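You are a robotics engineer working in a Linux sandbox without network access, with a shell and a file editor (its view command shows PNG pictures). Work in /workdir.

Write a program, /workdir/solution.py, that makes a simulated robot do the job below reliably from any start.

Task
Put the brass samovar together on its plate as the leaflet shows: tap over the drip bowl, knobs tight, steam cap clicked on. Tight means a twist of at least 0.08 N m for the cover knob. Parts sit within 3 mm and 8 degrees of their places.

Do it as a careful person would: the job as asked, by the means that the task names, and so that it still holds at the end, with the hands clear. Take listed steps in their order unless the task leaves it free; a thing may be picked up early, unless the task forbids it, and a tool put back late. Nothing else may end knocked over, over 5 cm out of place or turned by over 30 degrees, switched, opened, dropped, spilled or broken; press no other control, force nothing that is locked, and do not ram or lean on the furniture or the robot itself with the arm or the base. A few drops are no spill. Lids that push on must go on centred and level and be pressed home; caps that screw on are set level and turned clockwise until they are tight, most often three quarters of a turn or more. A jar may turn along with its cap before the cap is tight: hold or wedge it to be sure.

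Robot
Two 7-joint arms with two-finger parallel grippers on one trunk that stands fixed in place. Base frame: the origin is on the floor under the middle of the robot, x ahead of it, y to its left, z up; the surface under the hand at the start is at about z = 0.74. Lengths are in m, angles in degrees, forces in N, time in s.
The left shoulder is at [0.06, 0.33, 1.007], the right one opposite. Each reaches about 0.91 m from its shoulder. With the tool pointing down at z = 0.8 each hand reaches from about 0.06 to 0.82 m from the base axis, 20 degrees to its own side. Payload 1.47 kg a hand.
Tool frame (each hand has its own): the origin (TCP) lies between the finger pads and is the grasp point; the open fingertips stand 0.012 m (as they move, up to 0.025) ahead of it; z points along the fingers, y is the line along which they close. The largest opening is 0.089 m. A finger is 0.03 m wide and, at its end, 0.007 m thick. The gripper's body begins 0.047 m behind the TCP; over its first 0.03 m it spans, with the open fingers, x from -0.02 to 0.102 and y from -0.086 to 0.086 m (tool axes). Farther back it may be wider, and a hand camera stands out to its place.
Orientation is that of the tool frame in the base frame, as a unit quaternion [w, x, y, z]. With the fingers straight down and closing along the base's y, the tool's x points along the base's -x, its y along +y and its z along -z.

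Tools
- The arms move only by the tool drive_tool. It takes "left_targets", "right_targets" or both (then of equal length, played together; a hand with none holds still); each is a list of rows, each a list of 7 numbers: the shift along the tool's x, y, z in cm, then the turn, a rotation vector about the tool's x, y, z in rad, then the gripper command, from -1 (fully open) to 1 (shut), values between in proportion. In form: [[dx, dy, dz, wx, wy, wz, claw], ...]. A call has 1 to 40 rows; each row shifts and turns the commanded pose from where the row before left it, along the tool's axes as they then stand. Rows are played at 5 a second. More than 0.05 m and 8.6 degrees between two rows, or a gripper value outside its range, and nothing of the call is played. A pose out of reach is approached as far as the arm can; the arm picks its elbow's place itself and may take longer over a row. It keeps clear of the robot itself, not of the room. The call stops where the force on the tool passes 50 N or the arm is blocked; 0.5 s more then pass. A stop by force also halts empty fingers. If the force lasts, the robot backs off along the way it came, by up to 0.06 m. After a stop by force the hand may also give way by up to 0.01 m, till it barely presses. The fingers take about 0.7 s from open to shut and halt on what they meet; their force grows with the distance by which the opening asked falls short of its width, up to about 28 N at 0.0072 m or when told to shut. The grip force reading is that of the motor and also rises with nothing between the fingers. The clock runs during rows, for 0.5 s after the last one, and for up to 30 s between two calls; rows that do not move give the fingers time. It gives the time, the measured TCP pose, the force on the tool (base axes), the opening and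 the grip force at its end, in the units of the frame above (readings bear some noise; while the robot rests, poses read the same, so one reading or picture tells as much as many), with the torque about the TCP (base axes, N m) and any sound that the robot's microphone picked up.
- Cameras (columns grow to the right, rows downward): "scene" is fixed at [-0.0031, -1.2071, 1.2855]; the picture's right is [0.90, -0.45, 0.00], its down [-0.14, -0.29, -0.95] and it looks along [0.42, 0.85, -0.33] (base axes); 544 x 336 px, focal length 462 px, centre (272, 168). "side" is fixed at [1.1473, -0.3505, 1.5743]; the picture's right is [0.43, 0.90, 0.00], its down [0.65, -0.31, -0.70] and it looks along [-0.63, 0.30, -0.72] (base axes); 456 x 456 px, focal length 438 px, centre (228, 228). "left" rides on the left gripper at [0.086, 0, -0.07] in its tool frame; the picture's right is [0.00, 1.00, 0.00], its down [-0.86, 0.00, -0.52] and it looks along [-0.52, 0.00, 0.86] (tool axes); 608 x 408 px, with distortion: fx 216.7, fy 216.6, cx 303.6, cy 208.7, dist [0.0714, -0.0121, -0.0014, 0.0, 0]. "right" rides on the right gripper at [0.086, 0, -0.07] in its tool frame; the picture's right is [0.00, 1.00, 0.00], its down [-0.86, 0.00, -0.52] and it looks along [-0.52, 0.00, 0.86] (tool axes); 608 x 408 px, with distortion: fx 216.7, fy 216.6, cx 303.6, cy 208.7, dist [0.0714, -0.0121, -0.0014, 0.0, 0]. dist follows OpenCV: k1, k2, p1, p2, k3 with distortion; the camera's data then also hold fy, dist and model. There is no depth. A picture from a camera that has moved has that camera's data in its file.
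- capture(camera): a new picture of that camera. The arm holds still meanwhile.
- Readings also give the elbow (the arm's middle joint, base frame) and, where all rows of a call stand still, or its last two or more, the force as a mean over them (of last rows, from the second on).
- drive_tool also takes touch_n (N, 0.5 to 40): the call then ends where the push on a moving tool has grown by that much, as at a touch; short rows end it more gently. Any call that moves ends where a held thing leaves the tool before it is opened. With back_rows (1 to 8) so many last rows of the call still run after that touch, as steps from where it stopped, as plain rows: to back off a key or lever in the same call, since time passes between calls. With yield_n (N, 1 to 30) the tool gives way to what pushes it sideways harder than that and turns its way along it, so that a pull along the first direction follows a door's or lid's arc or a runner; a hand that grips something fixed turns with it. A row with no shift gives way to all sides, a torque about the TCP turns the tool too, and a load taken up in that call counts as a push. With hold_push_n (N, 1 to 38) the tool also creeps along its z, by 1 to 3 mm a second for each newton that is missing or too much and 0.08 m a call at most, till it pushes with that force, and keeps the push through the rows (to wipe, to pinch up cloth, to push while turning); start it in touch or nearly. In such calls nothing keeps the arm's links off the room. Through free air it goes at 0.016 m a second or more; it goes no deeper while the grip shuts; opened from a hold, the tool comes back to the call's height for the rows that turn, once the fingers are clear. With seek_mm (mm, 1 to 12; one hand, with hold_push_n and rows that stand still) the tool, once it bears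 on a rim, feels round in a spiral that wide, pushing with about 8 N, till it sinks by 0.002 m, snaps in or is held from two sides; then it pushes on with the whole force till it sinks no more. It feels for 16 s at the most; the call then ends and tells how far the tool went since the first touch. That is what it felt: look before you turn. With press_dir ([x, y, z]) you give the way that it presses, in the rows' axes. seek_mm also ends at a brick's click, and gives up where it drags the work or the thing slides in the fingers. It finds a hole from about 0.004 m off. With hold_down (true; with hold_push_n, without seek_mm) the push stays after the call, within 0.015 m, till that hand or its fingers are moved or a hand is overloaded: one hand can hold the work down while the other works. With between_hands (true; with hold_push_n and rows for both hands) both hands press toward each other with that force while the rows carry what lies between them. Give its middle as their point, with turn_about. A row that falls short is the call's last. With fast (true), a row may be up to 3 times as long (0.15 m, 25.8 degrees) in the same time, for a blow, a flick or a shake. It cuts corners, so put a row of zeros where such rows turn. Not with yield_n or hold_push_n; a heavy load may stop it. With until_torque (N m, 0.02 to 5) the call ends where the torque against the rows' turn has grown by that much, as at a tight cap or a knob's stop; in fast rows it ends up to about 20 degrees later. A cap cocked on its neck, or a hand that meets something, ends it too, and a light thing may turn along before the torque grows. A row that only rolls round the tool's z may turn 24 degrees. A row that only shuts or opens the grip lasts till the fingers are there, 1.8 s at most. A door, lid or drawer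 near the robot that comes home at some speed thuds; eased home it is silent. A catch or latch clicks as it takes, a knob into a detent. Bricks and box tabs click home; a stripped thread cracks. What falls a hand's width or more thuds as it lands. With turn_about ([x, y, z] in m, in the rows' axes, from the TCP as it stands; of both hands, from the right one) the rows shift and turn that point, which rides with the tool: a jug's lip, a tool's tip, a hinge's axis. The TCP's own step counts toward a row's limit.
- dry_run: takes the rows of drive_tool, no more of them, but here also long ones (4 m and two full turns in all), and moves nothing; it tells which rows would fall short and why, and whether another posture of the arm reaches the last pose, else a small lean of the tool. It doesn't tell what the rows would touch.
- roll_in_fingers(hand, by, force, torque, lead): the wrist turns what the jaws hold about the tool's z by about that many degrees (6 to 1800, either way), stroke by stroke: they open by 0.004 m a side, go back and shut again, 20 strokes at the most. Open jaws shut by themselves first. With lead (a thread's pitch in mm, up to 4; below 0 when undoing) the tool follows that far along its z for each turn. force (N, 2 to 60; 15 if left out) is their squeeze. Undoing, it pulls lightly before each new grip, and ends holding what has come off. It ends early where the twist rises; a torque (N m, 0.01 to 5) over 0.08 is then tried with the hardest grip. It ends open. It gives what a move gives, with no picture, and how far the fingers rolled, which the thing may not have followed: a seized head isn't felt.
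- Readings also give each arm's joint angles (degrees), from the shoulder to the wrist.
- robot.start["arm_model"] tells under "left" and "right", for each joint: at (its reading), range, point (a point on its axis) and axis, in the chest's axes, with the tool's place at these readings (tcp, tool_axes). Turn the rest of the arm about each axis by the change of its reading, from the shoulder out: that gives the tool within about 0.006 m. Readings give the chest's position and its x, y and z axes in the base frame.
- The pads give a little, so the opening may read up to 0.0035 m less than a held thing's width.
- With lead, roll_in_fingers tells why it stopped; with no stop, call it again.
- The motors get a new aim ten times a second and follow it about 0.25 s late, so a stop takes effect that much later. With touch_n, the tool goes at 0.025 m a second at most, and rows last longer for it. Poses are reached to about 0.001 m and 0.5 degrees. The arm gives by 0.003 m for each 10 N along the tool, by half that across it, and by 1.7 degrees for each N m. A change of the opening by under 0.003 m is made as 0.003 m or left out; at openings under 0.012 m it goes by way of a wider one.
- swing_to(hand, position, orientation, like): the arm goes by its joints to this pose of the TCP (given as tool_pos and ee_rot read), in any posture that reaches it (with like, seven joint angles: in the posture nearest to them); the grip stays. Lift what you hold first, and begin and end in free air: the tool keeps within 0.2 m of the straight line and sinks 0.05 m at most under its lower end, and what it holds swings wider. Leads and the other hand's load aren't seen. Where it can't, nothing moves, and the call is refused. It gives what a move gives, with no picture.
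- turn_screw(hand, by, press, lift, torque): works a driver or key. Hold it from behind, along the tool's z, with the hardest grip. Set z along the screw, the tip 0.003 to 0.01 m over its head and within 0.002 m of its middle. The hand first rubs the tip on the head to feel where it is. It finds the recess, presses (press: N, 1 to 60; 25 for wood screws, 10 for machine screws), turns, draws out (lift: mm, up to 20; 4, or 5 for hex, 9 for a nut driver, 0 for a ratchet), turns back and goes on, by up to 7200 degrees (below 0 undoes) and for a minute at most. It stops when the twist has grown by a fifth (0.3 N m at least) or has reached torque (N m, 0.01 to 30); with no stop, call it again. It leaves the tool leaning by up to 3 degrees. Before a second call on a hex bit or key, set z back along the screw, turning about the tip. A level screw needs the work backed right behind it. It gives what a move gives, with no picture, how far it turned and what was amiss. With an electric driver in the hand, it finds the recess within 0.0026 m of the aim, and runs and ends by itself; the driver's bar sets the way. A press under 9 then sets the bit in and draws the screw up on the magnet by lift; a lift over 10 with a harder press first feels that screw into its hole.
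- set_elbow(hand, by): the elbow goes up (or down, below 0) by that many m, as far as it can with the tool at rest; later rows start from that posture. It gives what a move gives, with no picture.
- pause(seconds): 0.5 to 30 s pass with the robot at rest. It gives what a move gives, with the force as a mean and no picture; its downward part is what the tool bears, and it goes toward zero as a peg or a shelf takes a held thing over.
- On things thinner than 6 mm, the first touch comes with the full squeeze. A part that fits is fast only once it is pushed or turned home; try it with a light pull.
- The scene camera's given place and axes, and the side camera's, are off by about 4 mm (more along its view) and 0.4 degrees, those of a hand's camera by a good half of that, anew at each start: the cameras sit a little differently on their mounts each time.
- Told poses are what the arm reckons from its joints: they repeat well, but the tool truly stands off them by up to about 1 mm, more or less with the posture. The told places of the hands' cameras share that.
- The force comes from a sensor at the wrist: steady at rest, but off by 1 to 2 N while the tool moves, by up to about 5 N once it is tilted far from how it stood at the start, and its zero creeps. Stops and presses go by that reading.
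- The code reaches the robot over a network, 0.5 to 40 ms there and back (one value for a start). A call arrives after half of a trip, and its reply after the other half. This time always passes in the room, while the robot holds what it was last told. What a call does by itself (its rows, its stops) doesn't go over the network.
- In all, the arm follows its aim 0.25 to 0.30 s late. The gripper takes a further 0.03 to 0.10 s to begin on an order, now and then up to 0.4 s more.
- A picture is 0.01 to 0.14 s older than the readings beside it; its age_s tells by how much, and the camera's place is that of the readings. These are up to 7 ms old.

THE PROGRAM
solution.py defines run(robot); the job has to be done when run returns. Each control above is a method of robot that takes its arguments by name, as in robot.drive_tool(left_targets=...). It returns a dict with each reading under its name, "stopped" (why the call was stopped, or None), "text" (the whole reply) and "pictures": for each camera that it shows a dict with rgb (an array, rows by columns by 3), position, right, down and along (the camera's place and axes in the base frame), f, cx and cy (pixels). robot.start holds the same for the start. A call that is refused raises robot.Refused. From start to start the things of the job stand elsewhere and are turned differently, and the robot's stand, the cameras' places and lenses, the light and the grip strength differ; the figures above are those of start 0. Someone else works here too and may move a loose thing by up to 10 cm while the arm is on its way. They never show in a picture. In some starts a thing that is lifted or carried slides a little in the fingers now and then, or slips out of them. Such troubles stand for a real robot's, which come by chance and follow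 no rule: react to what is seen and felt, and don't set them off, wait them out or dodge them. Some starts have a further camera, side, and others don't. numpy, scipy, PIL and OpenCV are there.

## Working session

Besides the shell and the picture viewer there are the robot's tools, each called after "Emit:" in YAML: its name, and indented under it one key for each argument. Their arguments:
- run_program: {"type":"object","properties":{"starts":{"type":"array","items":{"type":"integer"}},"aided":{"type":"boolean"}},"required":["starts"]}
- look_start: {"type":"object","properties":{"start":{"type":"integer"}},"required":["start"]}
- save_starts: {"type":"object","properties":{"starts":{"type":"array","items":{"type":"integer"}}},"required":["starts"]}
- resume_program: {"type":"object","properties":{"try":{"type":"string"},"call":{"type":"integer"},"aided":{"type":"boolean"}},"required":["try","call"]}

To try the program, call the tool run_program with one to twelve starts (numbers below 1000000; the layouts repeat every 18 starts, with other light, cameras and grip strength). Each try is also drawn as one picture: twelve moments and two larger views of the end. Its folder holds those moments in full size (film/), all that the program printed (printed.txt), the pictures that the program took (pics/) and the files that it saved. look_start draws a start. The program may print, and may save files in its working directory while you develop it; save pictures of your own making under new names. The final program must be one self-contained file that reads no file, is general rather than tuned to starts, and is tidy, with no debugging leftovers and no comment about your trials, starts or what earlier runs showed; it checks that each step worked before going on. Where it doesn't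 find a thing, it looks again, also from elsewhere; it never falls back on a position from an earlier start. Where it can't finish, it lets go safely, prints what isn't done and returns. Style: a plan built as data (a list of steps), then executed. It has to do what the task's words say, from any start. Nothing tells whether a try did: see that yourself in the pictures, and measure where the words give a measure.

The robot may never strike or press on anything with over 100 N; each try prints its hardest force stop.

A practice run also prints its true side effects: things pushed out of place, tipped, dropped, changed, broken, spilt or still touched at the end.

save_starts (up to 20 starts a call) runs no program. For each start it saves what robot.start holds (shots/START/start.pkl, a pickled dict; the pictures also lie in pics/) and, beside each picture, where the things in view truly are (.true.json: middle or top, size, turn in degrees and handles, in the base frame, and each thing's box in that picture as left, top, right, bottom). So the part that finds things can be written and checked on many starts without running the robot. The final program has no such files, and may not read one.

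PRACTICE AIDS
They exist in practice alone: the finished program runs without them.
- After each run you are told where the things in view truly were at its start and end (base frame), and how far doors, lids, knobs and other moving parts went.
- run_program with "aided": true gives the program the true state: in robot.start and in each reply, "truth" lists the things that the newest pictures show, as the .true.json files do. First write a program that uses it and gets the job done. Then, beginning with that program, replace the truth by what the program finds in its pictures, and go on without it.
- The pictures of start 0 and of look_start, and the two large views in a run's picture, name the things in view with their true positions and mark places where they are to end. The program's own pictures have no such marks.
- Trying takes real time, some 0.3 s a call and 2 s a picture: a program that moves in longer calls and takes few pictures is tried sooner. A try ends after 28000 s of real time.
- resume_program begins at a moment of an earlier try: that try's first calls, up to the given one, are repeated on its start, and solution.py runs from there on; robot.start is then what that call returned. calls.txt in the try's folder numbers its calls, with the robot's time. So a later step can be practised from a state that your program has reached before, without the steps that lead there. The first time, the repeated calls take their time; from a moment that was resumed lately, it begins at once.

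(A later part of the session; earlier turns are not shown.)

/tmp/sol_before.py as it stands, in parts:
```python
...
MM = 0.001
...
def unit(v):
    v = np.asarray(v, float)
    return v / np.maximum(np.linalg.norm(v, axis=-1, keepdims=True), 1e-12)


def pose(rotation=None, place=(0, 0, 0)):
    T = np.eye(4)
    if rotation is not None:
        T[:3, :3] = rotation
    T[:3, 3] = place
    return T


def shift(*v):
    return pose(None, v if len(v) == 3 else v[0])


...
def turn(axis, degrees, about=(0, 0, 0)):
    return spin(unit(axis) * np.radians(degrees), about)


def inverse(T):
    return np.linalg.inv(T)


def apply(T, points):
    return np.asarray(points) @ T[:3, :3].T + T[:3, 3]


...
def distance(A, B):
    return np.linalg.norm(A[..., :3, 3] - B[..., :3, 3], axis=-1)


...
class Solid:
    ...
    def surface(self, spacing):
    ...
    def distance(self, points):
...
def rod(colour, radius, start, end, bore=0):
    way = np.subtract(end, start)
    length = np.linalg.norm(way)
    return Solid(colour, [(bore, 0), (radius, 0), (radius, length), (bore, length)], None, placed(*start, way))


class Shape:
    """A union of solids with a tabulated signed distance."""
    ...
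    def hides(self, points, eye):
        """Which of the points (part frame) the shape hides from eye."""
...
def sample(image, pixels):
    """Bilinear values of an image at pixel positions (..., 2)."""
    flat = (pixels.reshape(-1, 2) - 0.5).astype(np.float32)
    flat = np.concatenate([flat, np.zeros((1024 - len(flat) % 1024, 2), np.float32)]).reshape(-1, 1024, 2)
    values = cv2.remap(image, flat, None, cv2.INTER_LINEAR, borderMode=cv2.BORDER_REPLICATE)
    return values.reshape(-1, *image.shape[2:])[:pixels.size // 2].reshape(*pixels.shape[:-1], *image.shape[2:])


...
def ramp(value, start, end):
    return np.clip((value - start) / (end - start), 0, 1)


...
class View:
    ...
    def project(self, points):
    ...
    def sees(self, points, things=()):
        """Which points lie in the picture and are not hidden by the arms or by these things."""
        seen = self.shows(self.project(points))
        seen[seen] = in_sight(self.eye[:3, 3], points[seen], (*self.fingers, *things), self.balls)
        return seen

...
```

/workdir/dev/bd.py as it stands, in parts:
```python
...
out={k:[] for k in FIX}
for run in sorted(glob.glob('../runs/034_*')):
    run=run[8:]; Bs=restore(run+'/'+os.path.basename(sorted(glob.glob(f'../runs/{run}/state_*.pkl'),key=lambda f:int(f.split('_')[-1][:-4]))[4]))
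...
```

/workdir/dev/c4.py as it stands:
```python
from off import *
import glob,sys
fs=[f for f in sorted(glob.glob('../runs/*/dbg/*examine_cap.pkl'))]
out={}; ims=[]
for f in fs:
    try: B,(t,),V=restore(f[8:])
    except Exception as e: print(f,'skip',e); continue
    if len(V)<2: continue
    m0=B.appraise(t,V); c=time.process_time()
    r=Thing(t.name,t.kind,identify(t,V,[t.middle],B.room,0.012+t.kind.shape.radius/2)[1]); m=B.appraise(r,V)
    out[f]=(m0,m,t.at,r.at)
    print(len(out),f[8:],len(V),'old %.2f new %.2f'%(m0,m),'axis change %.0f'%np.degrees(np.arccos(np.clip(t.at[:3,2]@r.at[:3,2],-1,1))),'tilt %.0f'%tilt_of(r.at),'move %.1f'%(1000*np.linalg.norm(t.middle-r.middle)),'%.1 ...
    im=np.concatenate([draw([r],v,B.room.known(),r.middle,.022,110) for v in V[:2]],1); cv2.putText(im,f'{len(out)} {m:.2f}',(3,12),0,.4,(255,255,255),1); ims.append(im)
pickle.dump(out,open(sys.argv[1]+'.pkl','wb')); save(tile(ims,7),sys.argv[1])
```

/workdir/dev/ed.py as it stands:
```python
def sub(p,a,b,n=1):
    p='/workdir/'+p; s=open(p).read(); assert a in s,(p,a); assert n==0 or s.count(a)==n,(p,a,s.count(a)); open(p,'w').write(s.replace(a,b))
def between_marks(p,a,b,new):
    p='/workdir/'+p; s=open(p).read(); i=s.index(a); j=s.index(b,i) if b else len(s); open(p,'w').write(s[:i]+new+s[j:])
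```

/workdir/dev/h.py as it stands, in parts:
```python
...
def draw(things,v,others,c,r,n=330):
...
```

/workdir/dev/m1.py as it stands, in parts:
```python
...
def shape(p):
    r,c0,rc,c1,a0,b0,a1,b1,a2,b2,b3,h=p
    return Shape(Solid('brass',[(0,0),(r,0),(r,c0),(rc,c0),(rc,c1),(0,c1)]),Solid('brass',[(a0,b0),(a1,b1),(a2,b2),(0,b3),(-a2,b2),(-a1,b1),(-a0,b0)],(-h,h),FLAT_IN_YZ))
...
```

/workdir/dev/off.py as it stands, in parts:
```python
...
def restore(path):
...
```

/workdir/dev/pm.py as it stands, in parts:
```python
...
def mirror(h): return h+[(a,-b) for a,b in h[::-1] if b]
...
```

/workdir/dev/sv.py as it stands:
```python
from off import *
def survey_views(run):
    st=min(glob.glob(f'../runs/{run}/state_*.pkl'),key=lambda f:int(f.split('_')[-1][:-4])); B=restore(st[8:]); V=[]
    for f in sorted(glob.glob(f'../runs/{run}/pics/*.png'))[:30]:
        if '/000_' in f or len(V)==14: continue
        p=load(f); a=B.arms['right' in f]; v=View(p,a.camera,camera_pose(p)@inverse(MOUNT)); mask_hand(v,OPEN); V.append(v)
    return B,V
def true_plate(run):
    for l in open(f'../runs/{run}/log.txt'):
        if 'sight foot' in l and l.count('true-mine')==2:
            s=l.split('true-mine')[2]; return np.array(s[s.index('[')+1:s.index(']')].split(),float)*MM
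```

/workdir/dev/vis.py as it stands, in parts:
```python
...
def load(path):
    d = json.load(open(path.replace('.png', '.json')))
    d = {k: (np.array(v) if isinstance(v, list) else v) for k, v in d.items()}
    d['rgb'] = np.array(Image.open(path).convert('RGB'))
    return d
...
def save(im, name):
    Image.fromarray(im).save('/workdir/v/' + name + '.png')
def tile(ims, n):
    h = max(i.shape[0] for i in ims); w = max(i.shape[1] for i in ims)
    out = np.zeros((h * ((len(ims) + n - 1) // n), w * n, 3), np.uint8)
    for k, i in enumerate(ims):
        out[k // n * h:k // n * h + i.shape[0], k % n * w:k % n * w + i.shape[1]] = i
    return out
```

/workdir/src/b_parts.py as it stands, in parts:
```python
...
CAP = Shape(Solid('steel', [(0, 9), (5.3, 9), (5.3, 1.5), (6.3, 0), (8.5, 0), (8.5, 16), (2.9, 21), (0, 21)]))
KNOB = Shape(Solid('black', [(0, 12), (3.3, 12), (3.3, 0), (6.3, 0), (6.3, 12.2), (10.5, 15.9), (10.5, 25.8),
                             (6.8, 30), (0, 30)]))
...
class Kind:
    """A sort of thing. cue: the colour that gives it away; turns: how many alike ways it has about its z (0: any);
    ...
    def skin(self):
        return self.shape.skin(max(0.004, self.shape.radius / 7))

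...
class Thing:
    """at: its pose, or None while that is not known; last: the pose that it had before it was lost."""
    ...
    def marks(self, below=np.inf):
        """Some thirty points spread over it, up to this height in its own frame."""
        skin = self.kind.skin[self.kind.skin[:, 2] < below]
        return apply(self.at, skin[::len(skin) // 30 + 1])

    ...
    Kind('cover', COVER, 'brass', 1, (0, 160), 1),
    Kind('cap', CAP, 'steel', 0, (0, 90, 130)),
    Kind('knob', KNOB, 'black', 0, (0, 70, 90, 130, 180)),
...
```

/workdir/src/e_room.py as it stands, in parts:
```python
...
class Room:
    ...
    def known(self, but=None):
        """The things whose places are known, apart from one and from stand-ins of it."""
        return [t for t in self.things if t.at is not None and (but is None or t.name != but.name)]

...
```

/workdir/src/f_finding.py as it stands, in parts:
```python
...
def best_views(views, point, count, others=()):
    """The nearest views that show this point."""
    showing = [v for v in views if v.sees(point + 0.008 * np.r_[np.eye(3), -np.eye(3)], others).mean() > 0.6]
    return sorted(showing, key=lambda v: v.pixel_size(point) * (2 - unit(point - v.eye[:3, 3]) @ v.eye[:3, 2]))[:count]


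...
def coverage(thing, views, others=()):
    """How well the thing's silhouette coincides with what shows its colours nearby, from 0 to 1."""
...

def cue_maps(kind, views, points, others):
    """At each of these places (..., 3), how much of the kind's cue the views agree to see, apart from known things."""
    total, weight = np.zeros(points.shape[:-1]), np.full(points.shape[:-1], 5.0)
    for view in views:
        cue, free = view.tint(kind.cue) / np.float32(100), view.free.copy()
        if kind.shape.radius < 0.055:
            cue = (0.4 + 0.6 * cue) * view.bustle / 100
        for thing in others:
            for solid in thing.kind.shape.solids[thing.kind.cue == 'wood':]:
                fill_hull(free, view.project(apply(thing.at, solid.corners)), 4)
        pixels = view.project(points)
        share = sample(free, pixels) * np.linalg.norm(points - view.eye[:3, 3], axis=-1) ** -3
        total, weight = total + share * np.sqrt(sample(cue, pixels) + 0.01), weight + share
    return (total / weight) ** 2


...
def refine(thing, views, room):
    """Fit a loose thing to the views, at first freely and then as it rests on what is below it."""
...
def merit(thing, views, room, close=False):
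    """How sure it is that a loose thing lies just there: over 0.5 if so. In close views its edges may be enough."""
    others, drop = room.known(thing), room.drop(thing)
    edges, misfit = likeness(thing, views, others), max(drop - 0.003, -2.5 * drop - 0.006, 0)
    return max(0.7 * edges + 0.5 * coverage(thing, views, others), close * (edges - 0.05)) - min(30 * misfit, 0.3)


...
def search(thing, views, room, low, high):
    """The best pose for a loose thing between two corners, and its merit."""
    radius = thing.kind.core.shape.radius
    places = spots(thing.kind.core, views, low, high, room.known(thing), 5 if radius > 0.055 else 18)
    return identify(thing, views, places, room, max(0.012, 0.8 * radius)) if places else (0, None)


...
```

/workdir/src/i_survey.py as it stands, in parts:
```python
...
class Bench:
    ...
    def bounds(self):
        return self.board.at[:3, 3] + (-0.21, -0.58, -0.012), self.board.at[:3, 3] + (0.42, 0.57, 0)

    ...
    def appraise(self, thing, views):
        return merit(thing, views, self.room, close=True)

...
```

View /workdir/v/capA.png

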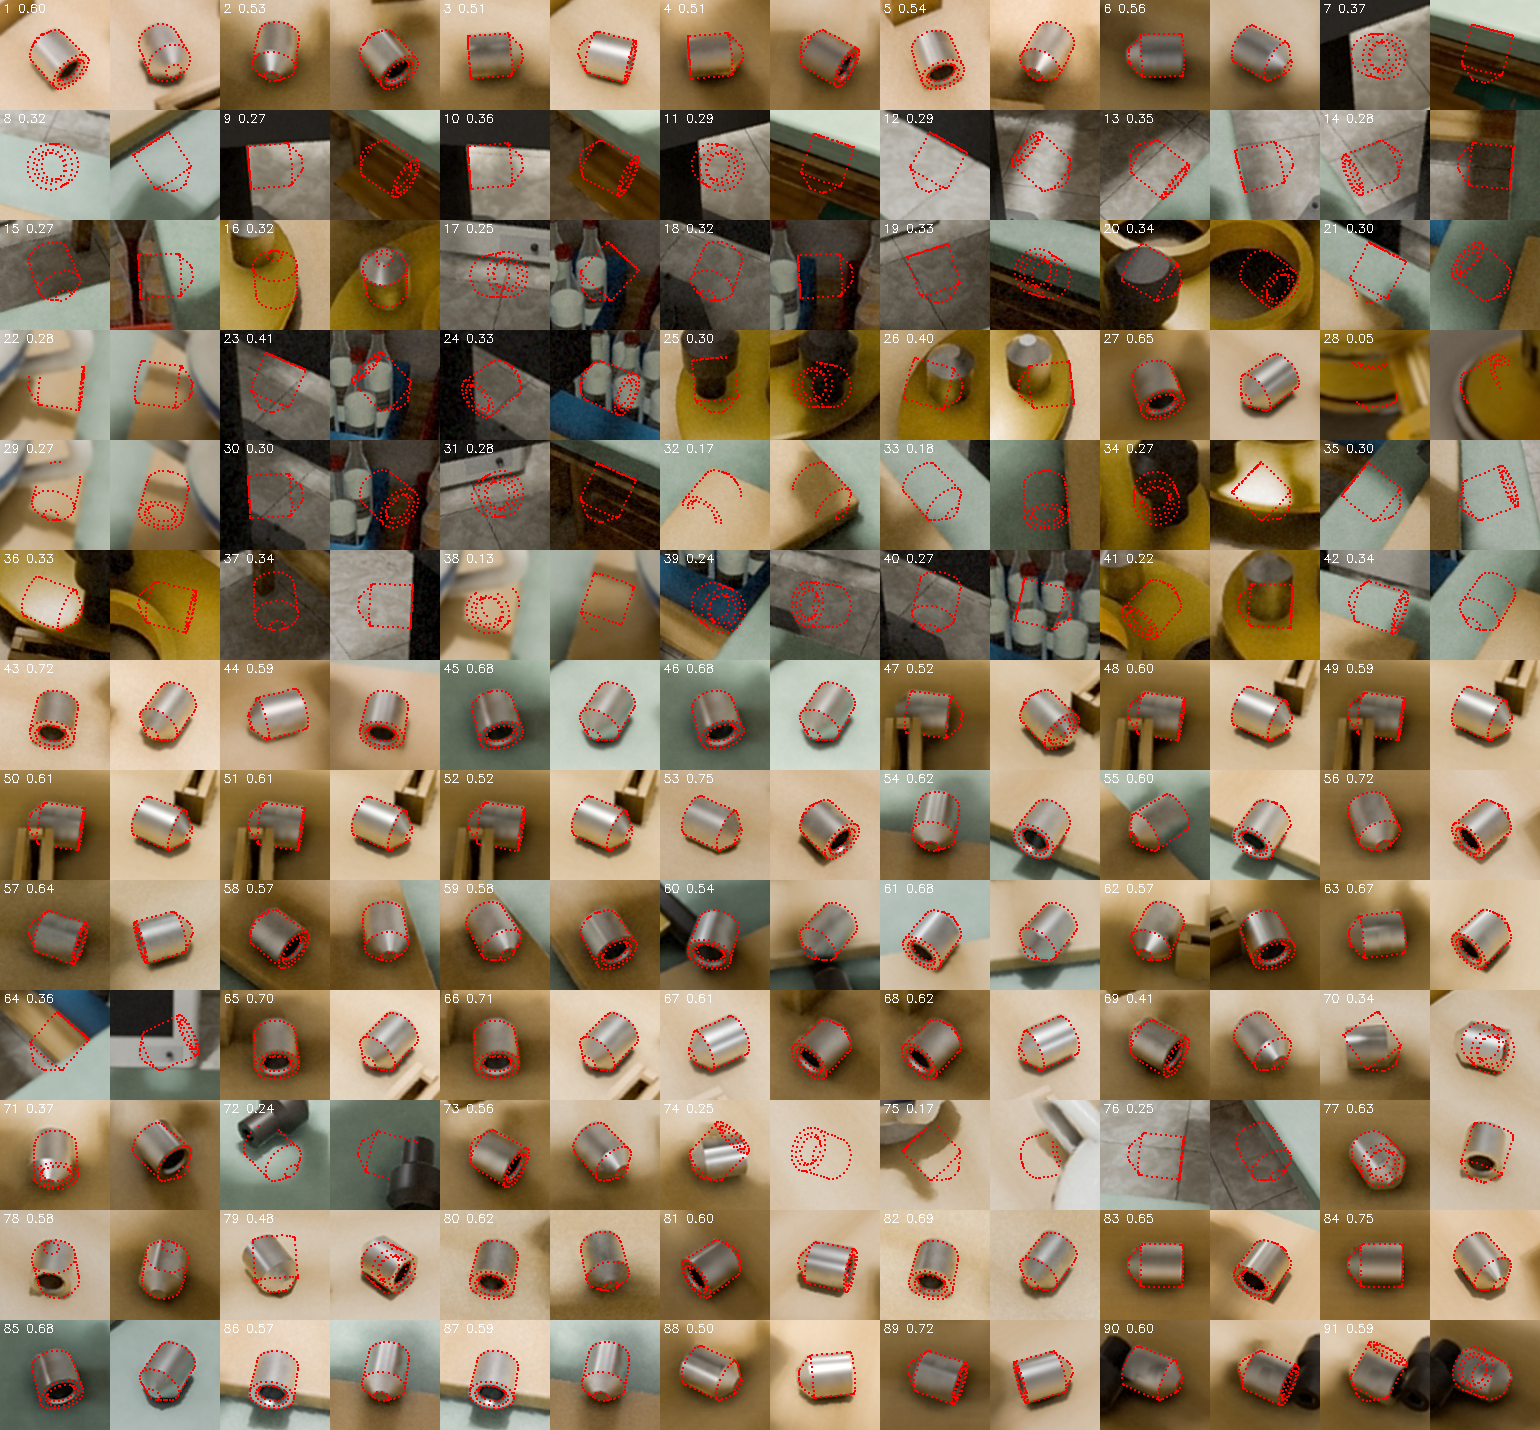

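```bash
cd /workdir/dev; python3 - <<'EOF'
from ed import *
sub('src/b_parts.py',"Kind('cap', CAP, 'steel', 0, (0, 90, 130))","Kind('cap', CAP, 'steel', 0, (0, 90))")
sub('src/f_finding.py','''def cue_maps(kind, views, points, others):''','''def bore_match(cap, views, others):
    """How well the darkest spots on the cap, which is otherwise a mirror, lie in its bore: from -1 to 1."""
    right, wrong = 0, 0
    for view in views:
        points = CAP_SKIN[~CAP.hides(CAP_SKIN, apply(inverse(cap.at), view.eye[:3, 3]))]
        points = points[view.sees(apply(cap.at, points), others)]
        if len(points):
            light = sample(view.rgb, view.project(apply(cap.at, points))).mean(1) + 5
            dark = ramp(light / np.median(light), 0.65, 0.4)
            bore = (np.hypot(*points[:, :2].T) < 0.0054) & (abs(points[:, 2] - 0.006) < 0.0035)
            right, wrong = right + dark[bore].sum(), wrong + (1 - dark[bore]).sum() + dark[~bore].sum() / 3
    return (right - wrong) / (right + wrong + 10)


def cue_maps(kind, views, points, others):''')
sub('src/b_parts.py','''KNOB = Shape(''','''CAP_SKIN = CAP.skin(1.5 * MM)
KNOB = Shape(''')
EOF
cat > c5.py <<'EOF'
from off import *
A=pickle.load(open('capA.pkl','rb'))
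for k,(f,(m0,m,a0,a1)) in enumerate(A.items(),1):
    B,(t,),V=restore(f[8:]); o=B.room.known(t); t.at=a1
    rev=Thing(t.name,t.kind,a1@turn(X,180,t.kind.shape.middle)); refine(rev,V,B.room)
    print(k,'%.2f'%m,'bore %.2f'%bore_match(t,V,o),' reversed %.2f bore %.2f'%(B.appraise(rev,V),bore_match(rev,V,o)),flush=True)
EOF
python3 c5.py | column -c 160
```

```text
bash: column: command not found
Traceback (most recent call last):
  File "/workdir/dev/c5.py", line 6, in <module>
    print(k,'%.2f'%m,'bore %.2f'%bore_match(t,V,o),' reversed %.2f bore %.2f'%(B.appraise(rev,V),bore_match(rev,V,o)),flush=True)
    ~~~~~^^^^^^^^^^^^^^^^^^^^^^^^^^^^^^^^^^^^^^^^^^^^^^^^^^^^^^^^^^^^^^^^^^^^^^^^^^^^^^^^^^^^^^^^^^^^^^^^^^^^^^^^^^^^^^^^^^^^^^^^
BrokenPipeError: [Errno 32] Broken pipe
Exception ignored on flushing sys.stdout:
BrokenPipeError: [Errno 32] Broken pipe
```

```bash
cd /workdir/dev; python3 c5.py | sed 's/bore //g; s/reversed/| r/' | paste - - - 
```

```text
1 0.60 -0.25  | r 0.44 -0.88	2 0.53 -0.45  | r 0.44 -0.87	3 0.51 -0.66  | r 0.33 -0.67
4 0.51 -0.18  | r 0.34 -0.84	5 0.54 -0.18  | r 0.41 -0.79	6 0.56 -0.01  | r 0.30 -0.86
7 0.37 -0.94  | r 0.24 -0.76	8 0.32 -0.91  | r 0.16 -0.69	9 0.27 -0.88  | r 0.22 -0.82
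10 0.36 -0.66  | r 0.17 -0.61	11 0.29 -0.94  | r 0.15 -0.79	12 0.29 -0.88  | r 0.19 -0.80
13 0.35 -0.71  | r 0.18 -0.76	14 0.28 -0.86  | r 0.16 -0.78	15 0.27 -0.79  | r 0.05 -0.80
16 0.32 -0.58  | r 0.29 -0.77	17 0.25 -0.85  | r 0.13 -0.80	18 0.32 -0.70  | r 0.13 -0.80
19 0.33 -0.54  | r 0.13 -0.71	20 0.34 -0.91  | r 0.29 -0.77	21 0.30 -0.69  | r 0.29 -0.73
22 0.28 -0.54  | r 0.28 -0.15	23 0.41 -0.81  | r 0.17 -0.79	24 0.33 -0.89  | r 0.21 -0.87
25 0.30 -0.89  | r 0.24 -0.76	26 0.40 -0.75  | r 0.30 -0.75	27 0.65 0.11  | r 0.37 -0.81
28 0.05 -0.65  | r -0.02 -0.55	29 0.27 -0.78  | r 0.24 -0.61	30 0.30 -0.93  | r 0.18 -0.86
31 0.28 -0.92  | r 0.10 -0.63	32 0.17 -0.46  | r 0.17 -0.57	33 0.18 -0.83  | r 0.18 -0.77
34 0.27 -0.91  | r 0.25 -0.75	35 0.30 -0.65  | r 0.19 -0.53	36 0.33 -0.53  | r 0.36 -0.79
37 0.34 -0.81  | r 0.16 -0.85	38 0.13 -0.91  | r 0.18 -0.75	39 0.24 -0.94  | r 0.13 -0.52
40 0.27 -0.71  | r 0.22 -0.85	41 0.22 -0.68  | r 0.15 -0.40	42 0.34 -0.31  | r 0.32 -0.70
43 0.72 0.12  | r 0.48 -0.68	44 0.59 0.17  | r 0.30 -0.75	45 0.68 0.13  | r 0.51 -0.74
46 0.68 0.14  | r 0.54 -0.74	47 0.52 -0.82  | r 0.45 -0.80	48 0.60 -0.75  | r 0.30 -0.81
49 0.59 -0.75  | r 0.26 -0.82	50 0.61 -0.81  | r 0.29 -0.82	51 0.61 -0.80  | r 0.27 -0.82
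52 0.52 -0.40  | r 0.27 -0.88	53 0.75 0.10  | r 0.34 -0.73	54 0.62 -0.06  | r 0.40 -0.84
55 0.60 -0.23  | r 0.37 -0.83	56 0.72 -0.36  | r 0.52 -0.82	57 0.64 -0.39  | r 0.50 -0.45
58 0.57 -0.65  | r 0.47 -0.87	59 0.58 -0.46  | r 0.47 -0.88	60 0.54 -0.28  | r 0.53 -0.81
61 0.68 -0.16  | r 0.42 -0.67	62 0.57 -0.26  | r 0.43 -0.87	63 0.67 -0.41  | r 0.40 -0.78
64 0.36 -0.77  | r -0.03 -0.72	65 0.70 0.27  | r 0.48 -0.78	66 0.71 0.36  | r 0.49 -0.73
67 0.61 -0.28  | r 0.37 -0.79	68 0.62 -0.39  | r 0.43 -0.78	69 0.41 -0.72  | r 0.30 -0.89
70 0.34 -0.94  | r 0.29 -0.81	71 0.37 -0.93  | r 0.30 -0.75	72 0.24 -0.81  | r 0.19 -0.85
73 0.56 -0.76  | r 0.38 -0.79	74 0.25 -0.89  | r 0.22 -0.75	75 0.17 -0.06  | r 0.12 -0.44
76 0.25 -0.60  | r 0.11 -0.67	77 0.63 -0.91  | r 0.59 -0.71	78 0.58 -0.82  | r 0.43 -0.93
79 0.48 -0.73  | r 0.44 -0.65	80 0.62 0.01  | r 0.46 -0.82	81 0.60 -0.59  | r 0.38 -0.79
82 0.69 0.21  | r 0.47 -0.78	83 0.65 -0.23  | r 0.43 -0.78	84 0.75 -0.76  | r 0.48 -0.64
85 0.68 0.06  | r 0.52 -0.78	86 0.57 -0.16  | r 0.38 -0.83	87 0.59 -0.15  | r 0.40 -0.83
88 0.50 -0.86  | r 0.35 -0.79	89 0.72 -0.61  | r 0.51 -0.68	90 0.60 -0.88  | r 0.46 -0.86
91 0.59 -0.93  | r 0.62 -0.80		
```

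```bash
cd /workdir/dev; cat > c6.py <<'EOF'
from off import *
A=list(pickle.load(open('capA.pkl','rb')).items()); ims=[]
for k in (1,2,58,69,73,81,43,84,89,90,63,67):
    f,(m0,m,a0,a1)=A[k-1]
    B,(t,),V=restore(f[8:]); t.at=a1
    for v in V[:2]:
        e=apply(inverse(t.at),v.eye[:3,3]); n=250; r=.016; c=t.middle
        im=draw([],v,[],c,r,n)
        P=CAP_SKIN[~CAP.hides(CAP_SKIN,e)]; light=sample(v.rgb,v.project(apply(t.at,P))).mean(1)+5; dark=ramp(light/np.median(light),.65,.4)
        bore=(np.hypot(*P[:,:2].T)<0.0054)&(abs(P[:,2]-0.006)<0.0035)
        d=unit(c-v.eye[:3,3]); u=unit(np.cross(d,Z if abs(d[2])<.95 else -v.eye[:3,1])); w=np.cross(u,d); F=pose(np.array([u,w,-d]).T,c); D=np.linalg.norm(c-v.eye[:3,3])
        q=apply(inverse(F),apply(t.at,P)); q=q[:,:2]*(D/(D-q[:,2]))[:,None]/(2*r/n)*[1,-1]+n/2
        for (a,b),bo,da in zip(q.astype(int),bore,dark):
            if bo or da>.5: cv2.circle(im,(int(a),int(b)),2,(0,255,0) if bo and da>.5 else (255,0,0) if bo else (0,80,255),-1)
        cv2.putText(im,str(k),(3,14),0,.5,(255,255,255),1); ims.append(im)
save(tile(ims,6),'a')
EOF
python3 c6.py
```

```text
(no output)
```

View /workdir/v/a.png

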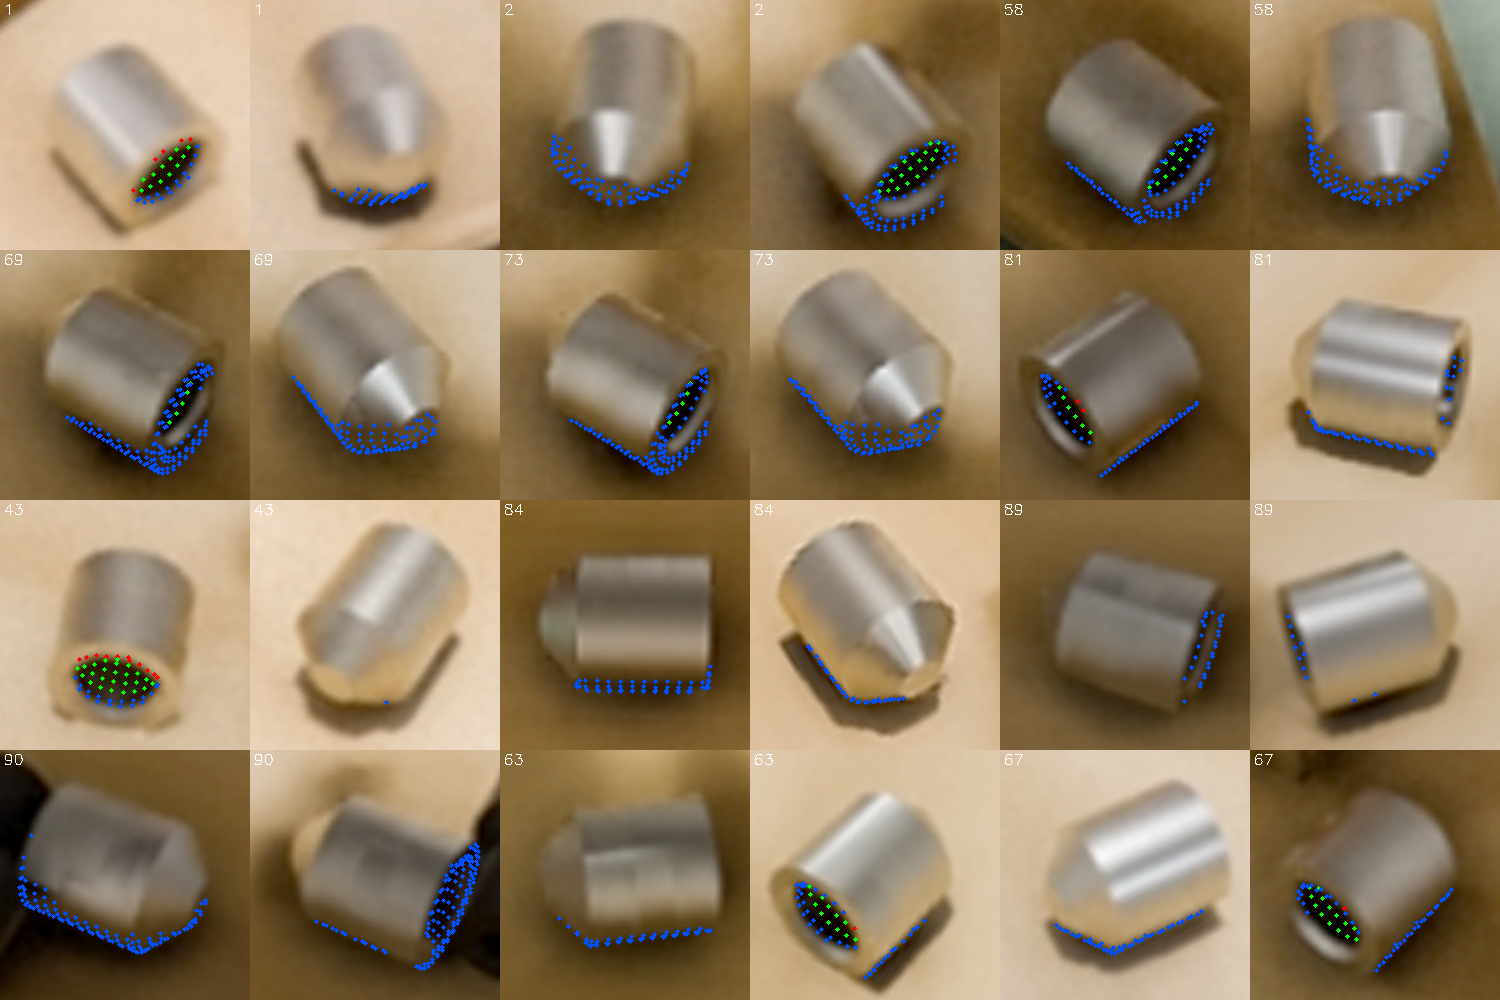

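```bash
cd /workdir/dev; python3 - <<'EOF'
from ed import *
between_marks('src/f_finding.py','def bore_match','def cue_maps','''def dark_bore(cap, views, others):
    """Whether the cap's bore is dark where the views should show it, from -1 to 1. All else of it is a mirror."""
    darkness = []
    for view in views:
        bore = apply(cap.at, CAP_BORE)
        bore = bore[view.sees(bore, [cap, *others])]
        light, around = (sample(view.rgb, view.project(points)).mean(1) + 5 for points in (bore, cap.marks()))
        darkness += list(2 * ramp(light / np.median(around), 0.75, 0.45) - 1)
    return sum(darkness) / (len(darkness) + 8)


''')
sub('src/b_parts.py','CAP_SKIN = CAP.skin(1.5 * MM)\n',"CAP_BORE = rod('black', 4.9, (0, 0, 3), (0, 0, 8.5)).surface(1.5 * MM)\n")
sub('dev/c5.py','bore_match','dark_bore',0)
EOF
python3 c5.py | sed 's/bore //g; s/reversed/| r/' | paste - - - 
```

```text
1 0.60 0.63  | r 0.44 -0.91	2 0.53 0.86  | r 0.44 -0.62	3 0.51 0.00  | r 0.33 0.00
4 0.51 0.89  | r 0.34 0.00	5 0.54 0.60  | r 0.41 0.00	6 0.56 0.62  | r 0.30 0.00
7 0.37 -0.95  | r 0.24 0.00	8 0.32 -0.95  | r 0.16 0.00	9 0.27 -0.73  | r 0.22 0.00
10 0.36 -0.38  | r 0.17 0.00	11 0.29 -0.95  | r 0.15 0.00	12 0.29 -0.56  | r 0.19 0.00
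13 0.35 0.00  | r 0.18 0.00	14 0.28 -0.58  | r 0.16 0.44	15 0.27 0.00  | r 0.05 -0.80
16 0.32 0.00  | r 0.29 -0.66	17 0.25 -0.75  | r 0.13 0.00	18 0.32 0.00  | r 0.13 -0.79
19 0.33 -0.45  | r 0.13 0.00	20 0.34 -0.92  | r 0.29 0.00	21 0.30 -0.81  | r 0.29 0.00
22 0.28 -0.78  | r 0.28 0.00	23 0.41 0.00  | r 0.17 0.00	24 0.33 -0.76  | r 0.21 0.00
25 0.30 -0.65  | r 0.24 0.00	26 0.40 0.00  | r 0.30 0.00	27 0.65 0.89  | r 0.37 0.00
28 0.05 -0.62  | r -0.02 0.00	29 0.27 -0.90  | r 0.24 -0.33	30 0.30 -0.87  | r 0.18 0.00
31 0.28 -0.95  | r 0.10 0.00	32 0.17 -0.70  | r 0.17 0.00	33 0.18 -0.87  | r 0.18 -0.82
34 0.27 -0.91  | r 0.25 0.00	35 0.30 -0.20  | r 0.19 0.00	36 0.33 0.00  | r 0.36 0.00
37 0.34 0.00  | r 0.16 -0.91	38 0.13 -0.94  | r 0.18 -0.91	39 0.24 -0.97  | r 0.13 0.00
40 0.27 0.00  | r 0.22 -0.89	41 0.22 -0.77  | r 0.15 0.00	42 0.34 -0.33  | r 0.32 -0.88
43 0.72 0.51  | r 0.48 -0.53	44 0.59 0.62  | r 0.30 0.00	45 0.68 0.83  | r 0.51 0.00
46 0.68 0.89  | r 0.54 0.00	47 0.52 -0.62  | r 0.45 0.00	48 0.60 0.00  | r 0.30 -0.33
49 0.59 0.00  | r 0.26 0.00	50 0.61 0.00  | r 0.29 0.00	51 0.61 0.00  | r 0.27 0.00
52 0.52 0.89  | r 0.27 0.00	53 0.75 0.60  | r 0.34 0.00	54 0.62 0.86  | r 0.40 -0.78
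55 0.60 0.74  | r 0.37 0.00	56 0.72 0.75  | r 0.52 -0.62	57 0.64 0.00  | r 0.50 0.00
58 0.57 0.82  | r 0.47 -0.73	59 0.58 0.88  | r 0.47 -0.46	60 0.54 0.69  | r 0.53 0.00
61 0.68 0.22  | r 0.42 0.00	62 0.57 0.89  | r 0.43 -0.69	63 0.67 0.69  | r 0.40 0.00
64 0.36 -0.50  | r -0.03 0.00	65 0.70 0.84  | r 0.48 0.00	66 0.71 0.85  | r 0.49 0.00
67 0.61 0.79  | r 0.37 -0.38	68 0.62 0.66  | r 0.43 0.00	69 0.41 0.72  | r 0.30 -0.40
70 0.34 -0.95  | r 0.29 0.00	71 0.37 -0.89  | r 0.30 0.09	72 0.24 0.00  | r 0.19 -0.81
73 0.56 0.75  | r 0.38 0.00	74 0.25 -0.84  | r 0.22 0.00	75 0.17 0.64  | r 0.12 0.00
76 0.25 0.00  | r 0.11 -0.86	77 0.63 -0.94  | r 0.59 0.00	78 0.58 0.00  | r 0.43 -0.90
79 0.48 -0.70  | r 0.44 0.00	80 0.62 0.84  | r 0.46 -0.79	81 0.60 0.59  | r 0.38 0.00
82 0.69 0.88  | r 0.47 -0.56	83 0.65 0.79  | r 0.43 0.00	84 0.75 0.00  | r 0.48 0.00
85 0.68 0.89  | r 0.52 -0.43	86 0.57 0.70  | r 0.38 -0.76	87 0.59 0.73  | r 0.40 -0.75
88 0.50 0.00  | r 0.35 -0.50	89 0.72 0.00  | r 0.51 0.00	90 0.60 0.20  | r 0.46 0.00
91 0.59 -0.94  | r 0.62 0.00		
```

```bash
cd /workdir/dev; python3 - <<'EOF'
from ed import *
sub('src/f_finding.py','''    return max(0.7 * edges + 0.5 * coverage(thing, views, others), close * (edges - 0.05)) - min(30 * misfit, 0.3)
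''','''    looks = max(0.7 * edges + 0.5 * coverage(thing, views, others), close * (edges - 0.05))
    return looks + (0.12 * dark_bore(thing, views, others) if thing.kind.shape is CAP else 0) - min(30 * misfit, 0.3)
''')
EOF
python3 c4.py capB > b.txt 2>&1 &
cat > c7.py <<'EOF'
from sv import *
import sys
ims=[]
runs=[r.split('/')[-1] for r in sorted(glob.glob('../runs/041_*')+glob.glob('../runs/034_*')+glob.glob('../runs/031_*'))]
for run in runs:
    try: B,V=survey_views(run)
    except Exception as e: print(run,'skip',e); continue
    t=B.loose[-1]; old=t.at
    if old is None: print(run,'none'); 
    t.at=None; res=[]
    for w in (0,1):
        globals()['_db']=globals().get('_db',dark_bore)
        import lib; lib.dark_bore=_db if w else (lambda *a:0)
        s,at=search(t,V,B.room,*B.bounds()); res.append((s,at))
    r=Thing(t.name,t.kind,res[1][1]); bv=best_views(V,r.middle,5)
    print(run,*['%.2f d%.0f a%.0f'%(s,1000*distance(at@shift(t.kind.shape.middle),old@shift(t.kind.shape.middle)),np.degrees(np.arccos(np.clip(at[:3,2]@old[:3,2],-1,1)))) if old is not None else '%.2f'%s for s,at in res],'bore %.2f'%_db(r,bv,B.room.known(t)),flush=True)
    im=np.concatenate([draw([r],v,B.room.known(),r.middle,.022,110) for v in (bv*3)[:3]],1); cv2.putText(im,f'{run} {res[1][0]:.2f}',(3,12),0,.4,(255,255,255),1); ims.append(im)
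save(tile(ims,4),'a')
EOF
python3 c7.py; wait; awk '$10>20 || $7>0.38 && $7<0.55' b.txt
```

```text
031_start18 0.58 d1 a0 0.58 d1 a0 bore 0.00
031_start19 0.66 d0 a0 0.72 d0 a0 bore 0.47
031_start20 0.64 d0 a0 0.67 d0 a0 bore 0.20
031_start28 0.62 d2 a8 0.66 d2 a8 bore 0.35
031_start29 0.55 d515 a120 0.55 d515 a120 bore 0.00
031_start31 0.58 d0 a0 0.63 d0 a0 bore 0.39
031_start32 0.70 d1 a0 0.77 d1 a0 bore 0.57
031_start35 0.54 d1 a0 0.64 d1 a0 bore 0.80
034_start21 0.56 d1 a1 0.52 d1 a1 bore -0.36
034_start23 0.60 d2 a6 0.66 d2 a6 bore 0.48
034_start24 0.50 d0 a6 0.50 d0 a6 bore 0.00
034_start25 0.57 d1 a0 0.63 d1 a0 bore 0.49
034_start26 0.58 d1 a0 0.53 d1 a0 bore -0.40
034_start27 0.53 d2 a1 0.53 d2 a1 bore 0.00
034_start30 0.61 d0 a0 0.64 d0 a0 bore 0.26
034_start33 0.58 d1 a1 0.55 d1 a1 bore -0.27
034_start34 0.42 d1 a3 0.44 d1 a3 bore 0.18
034_start53 0.50 d0 a0 0.54 d0 a0 bore 0.34
041_start72 none
041_start72 0.53 0.53 bore 0.00
041_start74 0.57 d1 a1 0.67 d1 a1 bore 0.88
041_start75 0.70 d0 a0 0.71 d0 a0 bore 0.07
041_start77 0.53 d1 a0 0.56 d1 a0 bore 0.26
041_start78 0.59 d0 a0 0.59 d0 a0 bore 0.00
041_start81 0.52 d1 a1 0.52 d1 a1 bore 0.00
041_start84 0.55 d1 a1 0.51 d1 a1 bore -0.31
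041_start87 0.66 d0 a1 0.70 d0 a1 bore 0.38
3 028_start2/dbg/366_examine_cap.pkl 2 old 0.51 new 0.51 axis change 0 tilt 90 move 0.0 0.6s
7 031_start29/dbg/324_examine_cap.pkl 2 old 0.26 new 0.26 axis change 106 tilt 90 move 2.5 0.5s
8 031_start29/dbg/337_examine_cap.pkl 2 old 0.20 new 0.14 axis change 90 tilt 90 move 4.9 0.5s
10 031_start29/dbg/384_examine_cap.pkl 2 old 0.23 new 0.31 axis change 90 tilt 90 move 5.7 0.5s
12 031_start29/dbg/433_examine_cap.pkl 3 old 0.24 new 0.15 axis change 145 tilt 81 move 18.6 0.8s
13 031_start31/dbg/1007_examine_cap.pkl 2 old 0.36 new 0.44 axis change 91 tilt 79 move 18.5 0.5s
14 031_start31/dbg/1014_examine_cap.pkl 3 old 0.21 new 0.27 axis change 140 tilt 90 move 16.7 0.7s
16 031_start31/dbg/1077_examine_cap.pkl 2 old 0.36 new 0.32 axis change 100 tilt 99 move 18.6 0.6s
17 031_start31/dbg/1119_examine_cap.pkl 2 old 0.20 new 0.21 axis change 98 tilt 90 move 4.5 0.5s
19 031_start31/dbg/1159_examine_cap.pkl 2 old 0.28 new 0.19 axis change 57 tilt 77 move 19.4 0.6s
20 031_start31/dbg/1184_examine_cap.pkl 3 old 0.23 new 0.20 axis change 148 tilt 90 move 2.0 0.8s
21 031_start31/dbg/1190_examine_cap.pkl 3 old 0.21 new 0.18 axis change 111 tilt 90 move 19.0 0.8s
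23 031_start31/dbg/1237_examine_cap.pkl 2 old 0.37 new 0.32 axis change 129 tilt 8 move 10.8 0.5s
24 031_start31/dbg/1272_examine_cap.pkl 3 old 0.23 new 0.25 axis change 169 tilt 82 move 5.4 0.8s
25 031_start31/dbg/1278_examine_cap.pkl 2 old 0.23 new 0.30 axis change 76 tilt 90 move 0.6 0.6s
26 031_start31/dbg/1284_examine_cap.pkl 2 old 0.21 new 0.40 axis change 28 tilt 98 move 3.2 0.6s
30 031_start31/dbg/774_examine_cap.pkl 3 old 0.31 new 0.19 axis change 119 tilt 90 move 8.7 0.6s
31 031_start31/dbg/809_examine_cap.pkl 2 old 0.22 new 0.24 axis change 60 tilt 90 move 13.7 0.6s
32 031_start31/dbg/814_examine_cap.pkl 2 old 0.20 new 0.11 axis change 117 tilt 1 move 2.1 0.6s
33 031_start31/dbg/819_examine_cap.pkl 2 old 0.37 new 0.15 axis change 86 tilt 0 move 22.9 0.5s
34 031_start31/dbg/846_examine_cap.pkl 3 old 0.19 new 0.24 axis change 80 tilt 90 move 2.3 0.9s
35 031_start31/dbg/852_examine_cap.pkl 2 old 0.18 new 0.27 axis change 170 tilt 90 move 16.3 0.6s
36 031_start31/dbg/856_examine_cap.pkl 2 old 0.20 new 0.33 axis change 98 tilt 90 move 2.8 0.6s
38 031_start31/dbg/900_examine_cap.pkl 3 old 0.02 new 0.19 axis change 95 tilt 101 move 10.5 1.0s
39 031_start31/dbg/905_examine_cap.pkl 2 old 0.10 new 0.21 axis change 50 tilt 90 move 16.7 0.5s
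40 031_start31/dbg/940_examine_cap.pkl 3 old 0.16 new 0.27 axis change 38 tilt 103 move 18.5 0.7s
41 031_start31/dbg/967_examine_cap.pkl 2 old 0.20 new 0.23 axis change 50 tilt 96 move 1.5 0.5s
42 031_start31/dbg/971_examine_cap.pkl 2 old 0.22 new 0.34 axis change 129 tilt 80 move 2.8 0.5s
47 034_start25/dbg/292_examine_cap.pkl 2 old 0.59 new 0.48 axis change 1 tilt 90 move 1.5 0.6s
64 041_start72/dbg/050_examine_cap.pkl 2 old 0.30 new 0.33 axis change 89 tilt 90 move 5.2 0.5s
69 041_start74/dbg/435_examine_cap.pkl 3 old 0.50 new 0.50 axis change 0 tilt 90 move 0.0 0.8s
70 041_start74/dbg/448_examine_cap.pkl 3 old 0.37 new 0.35 axis change 140 tilt 78 move 3.4 0.8s
71 041_start74/dbg/455_examine_cap.pkl 3 old 0.28 new 0.38 axis change 166 tilt 90 move 3.1 0.7s
72 041_start74/dbg/459_examine_cap.pkl 2 old 0.19 new 0.24 axis change 134 tilt 83 move 2.5 0.4s
75 041_start74/dbg/524_examine_cap.pkl 2 old 0.11 new 0.11 axis change 46 tilt 90 move 13.5 0.7s
77 041_start74/dbg/560_examine_cap.pkl 2 old 0.51 new 0.71 axis change 173 tilt 90 move 5.1 1.2s
78 041_start74/dbg/563_examine_cap.pkl 2 old 0.58 new 0.63 axis change 94 tilt 90 move 4.1 0.6s
79 041_start74/dbg/682_examine_cap.pkl 2 old 0.47 new 0.57 axis change 38 tilt 90 move 1.9 0.6s
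88 041_start84/dbg/335_examine_cap.pkl 3 old 0.50 new 0.50 axis change 0 tilt 90 move 0.0 0.8s
```

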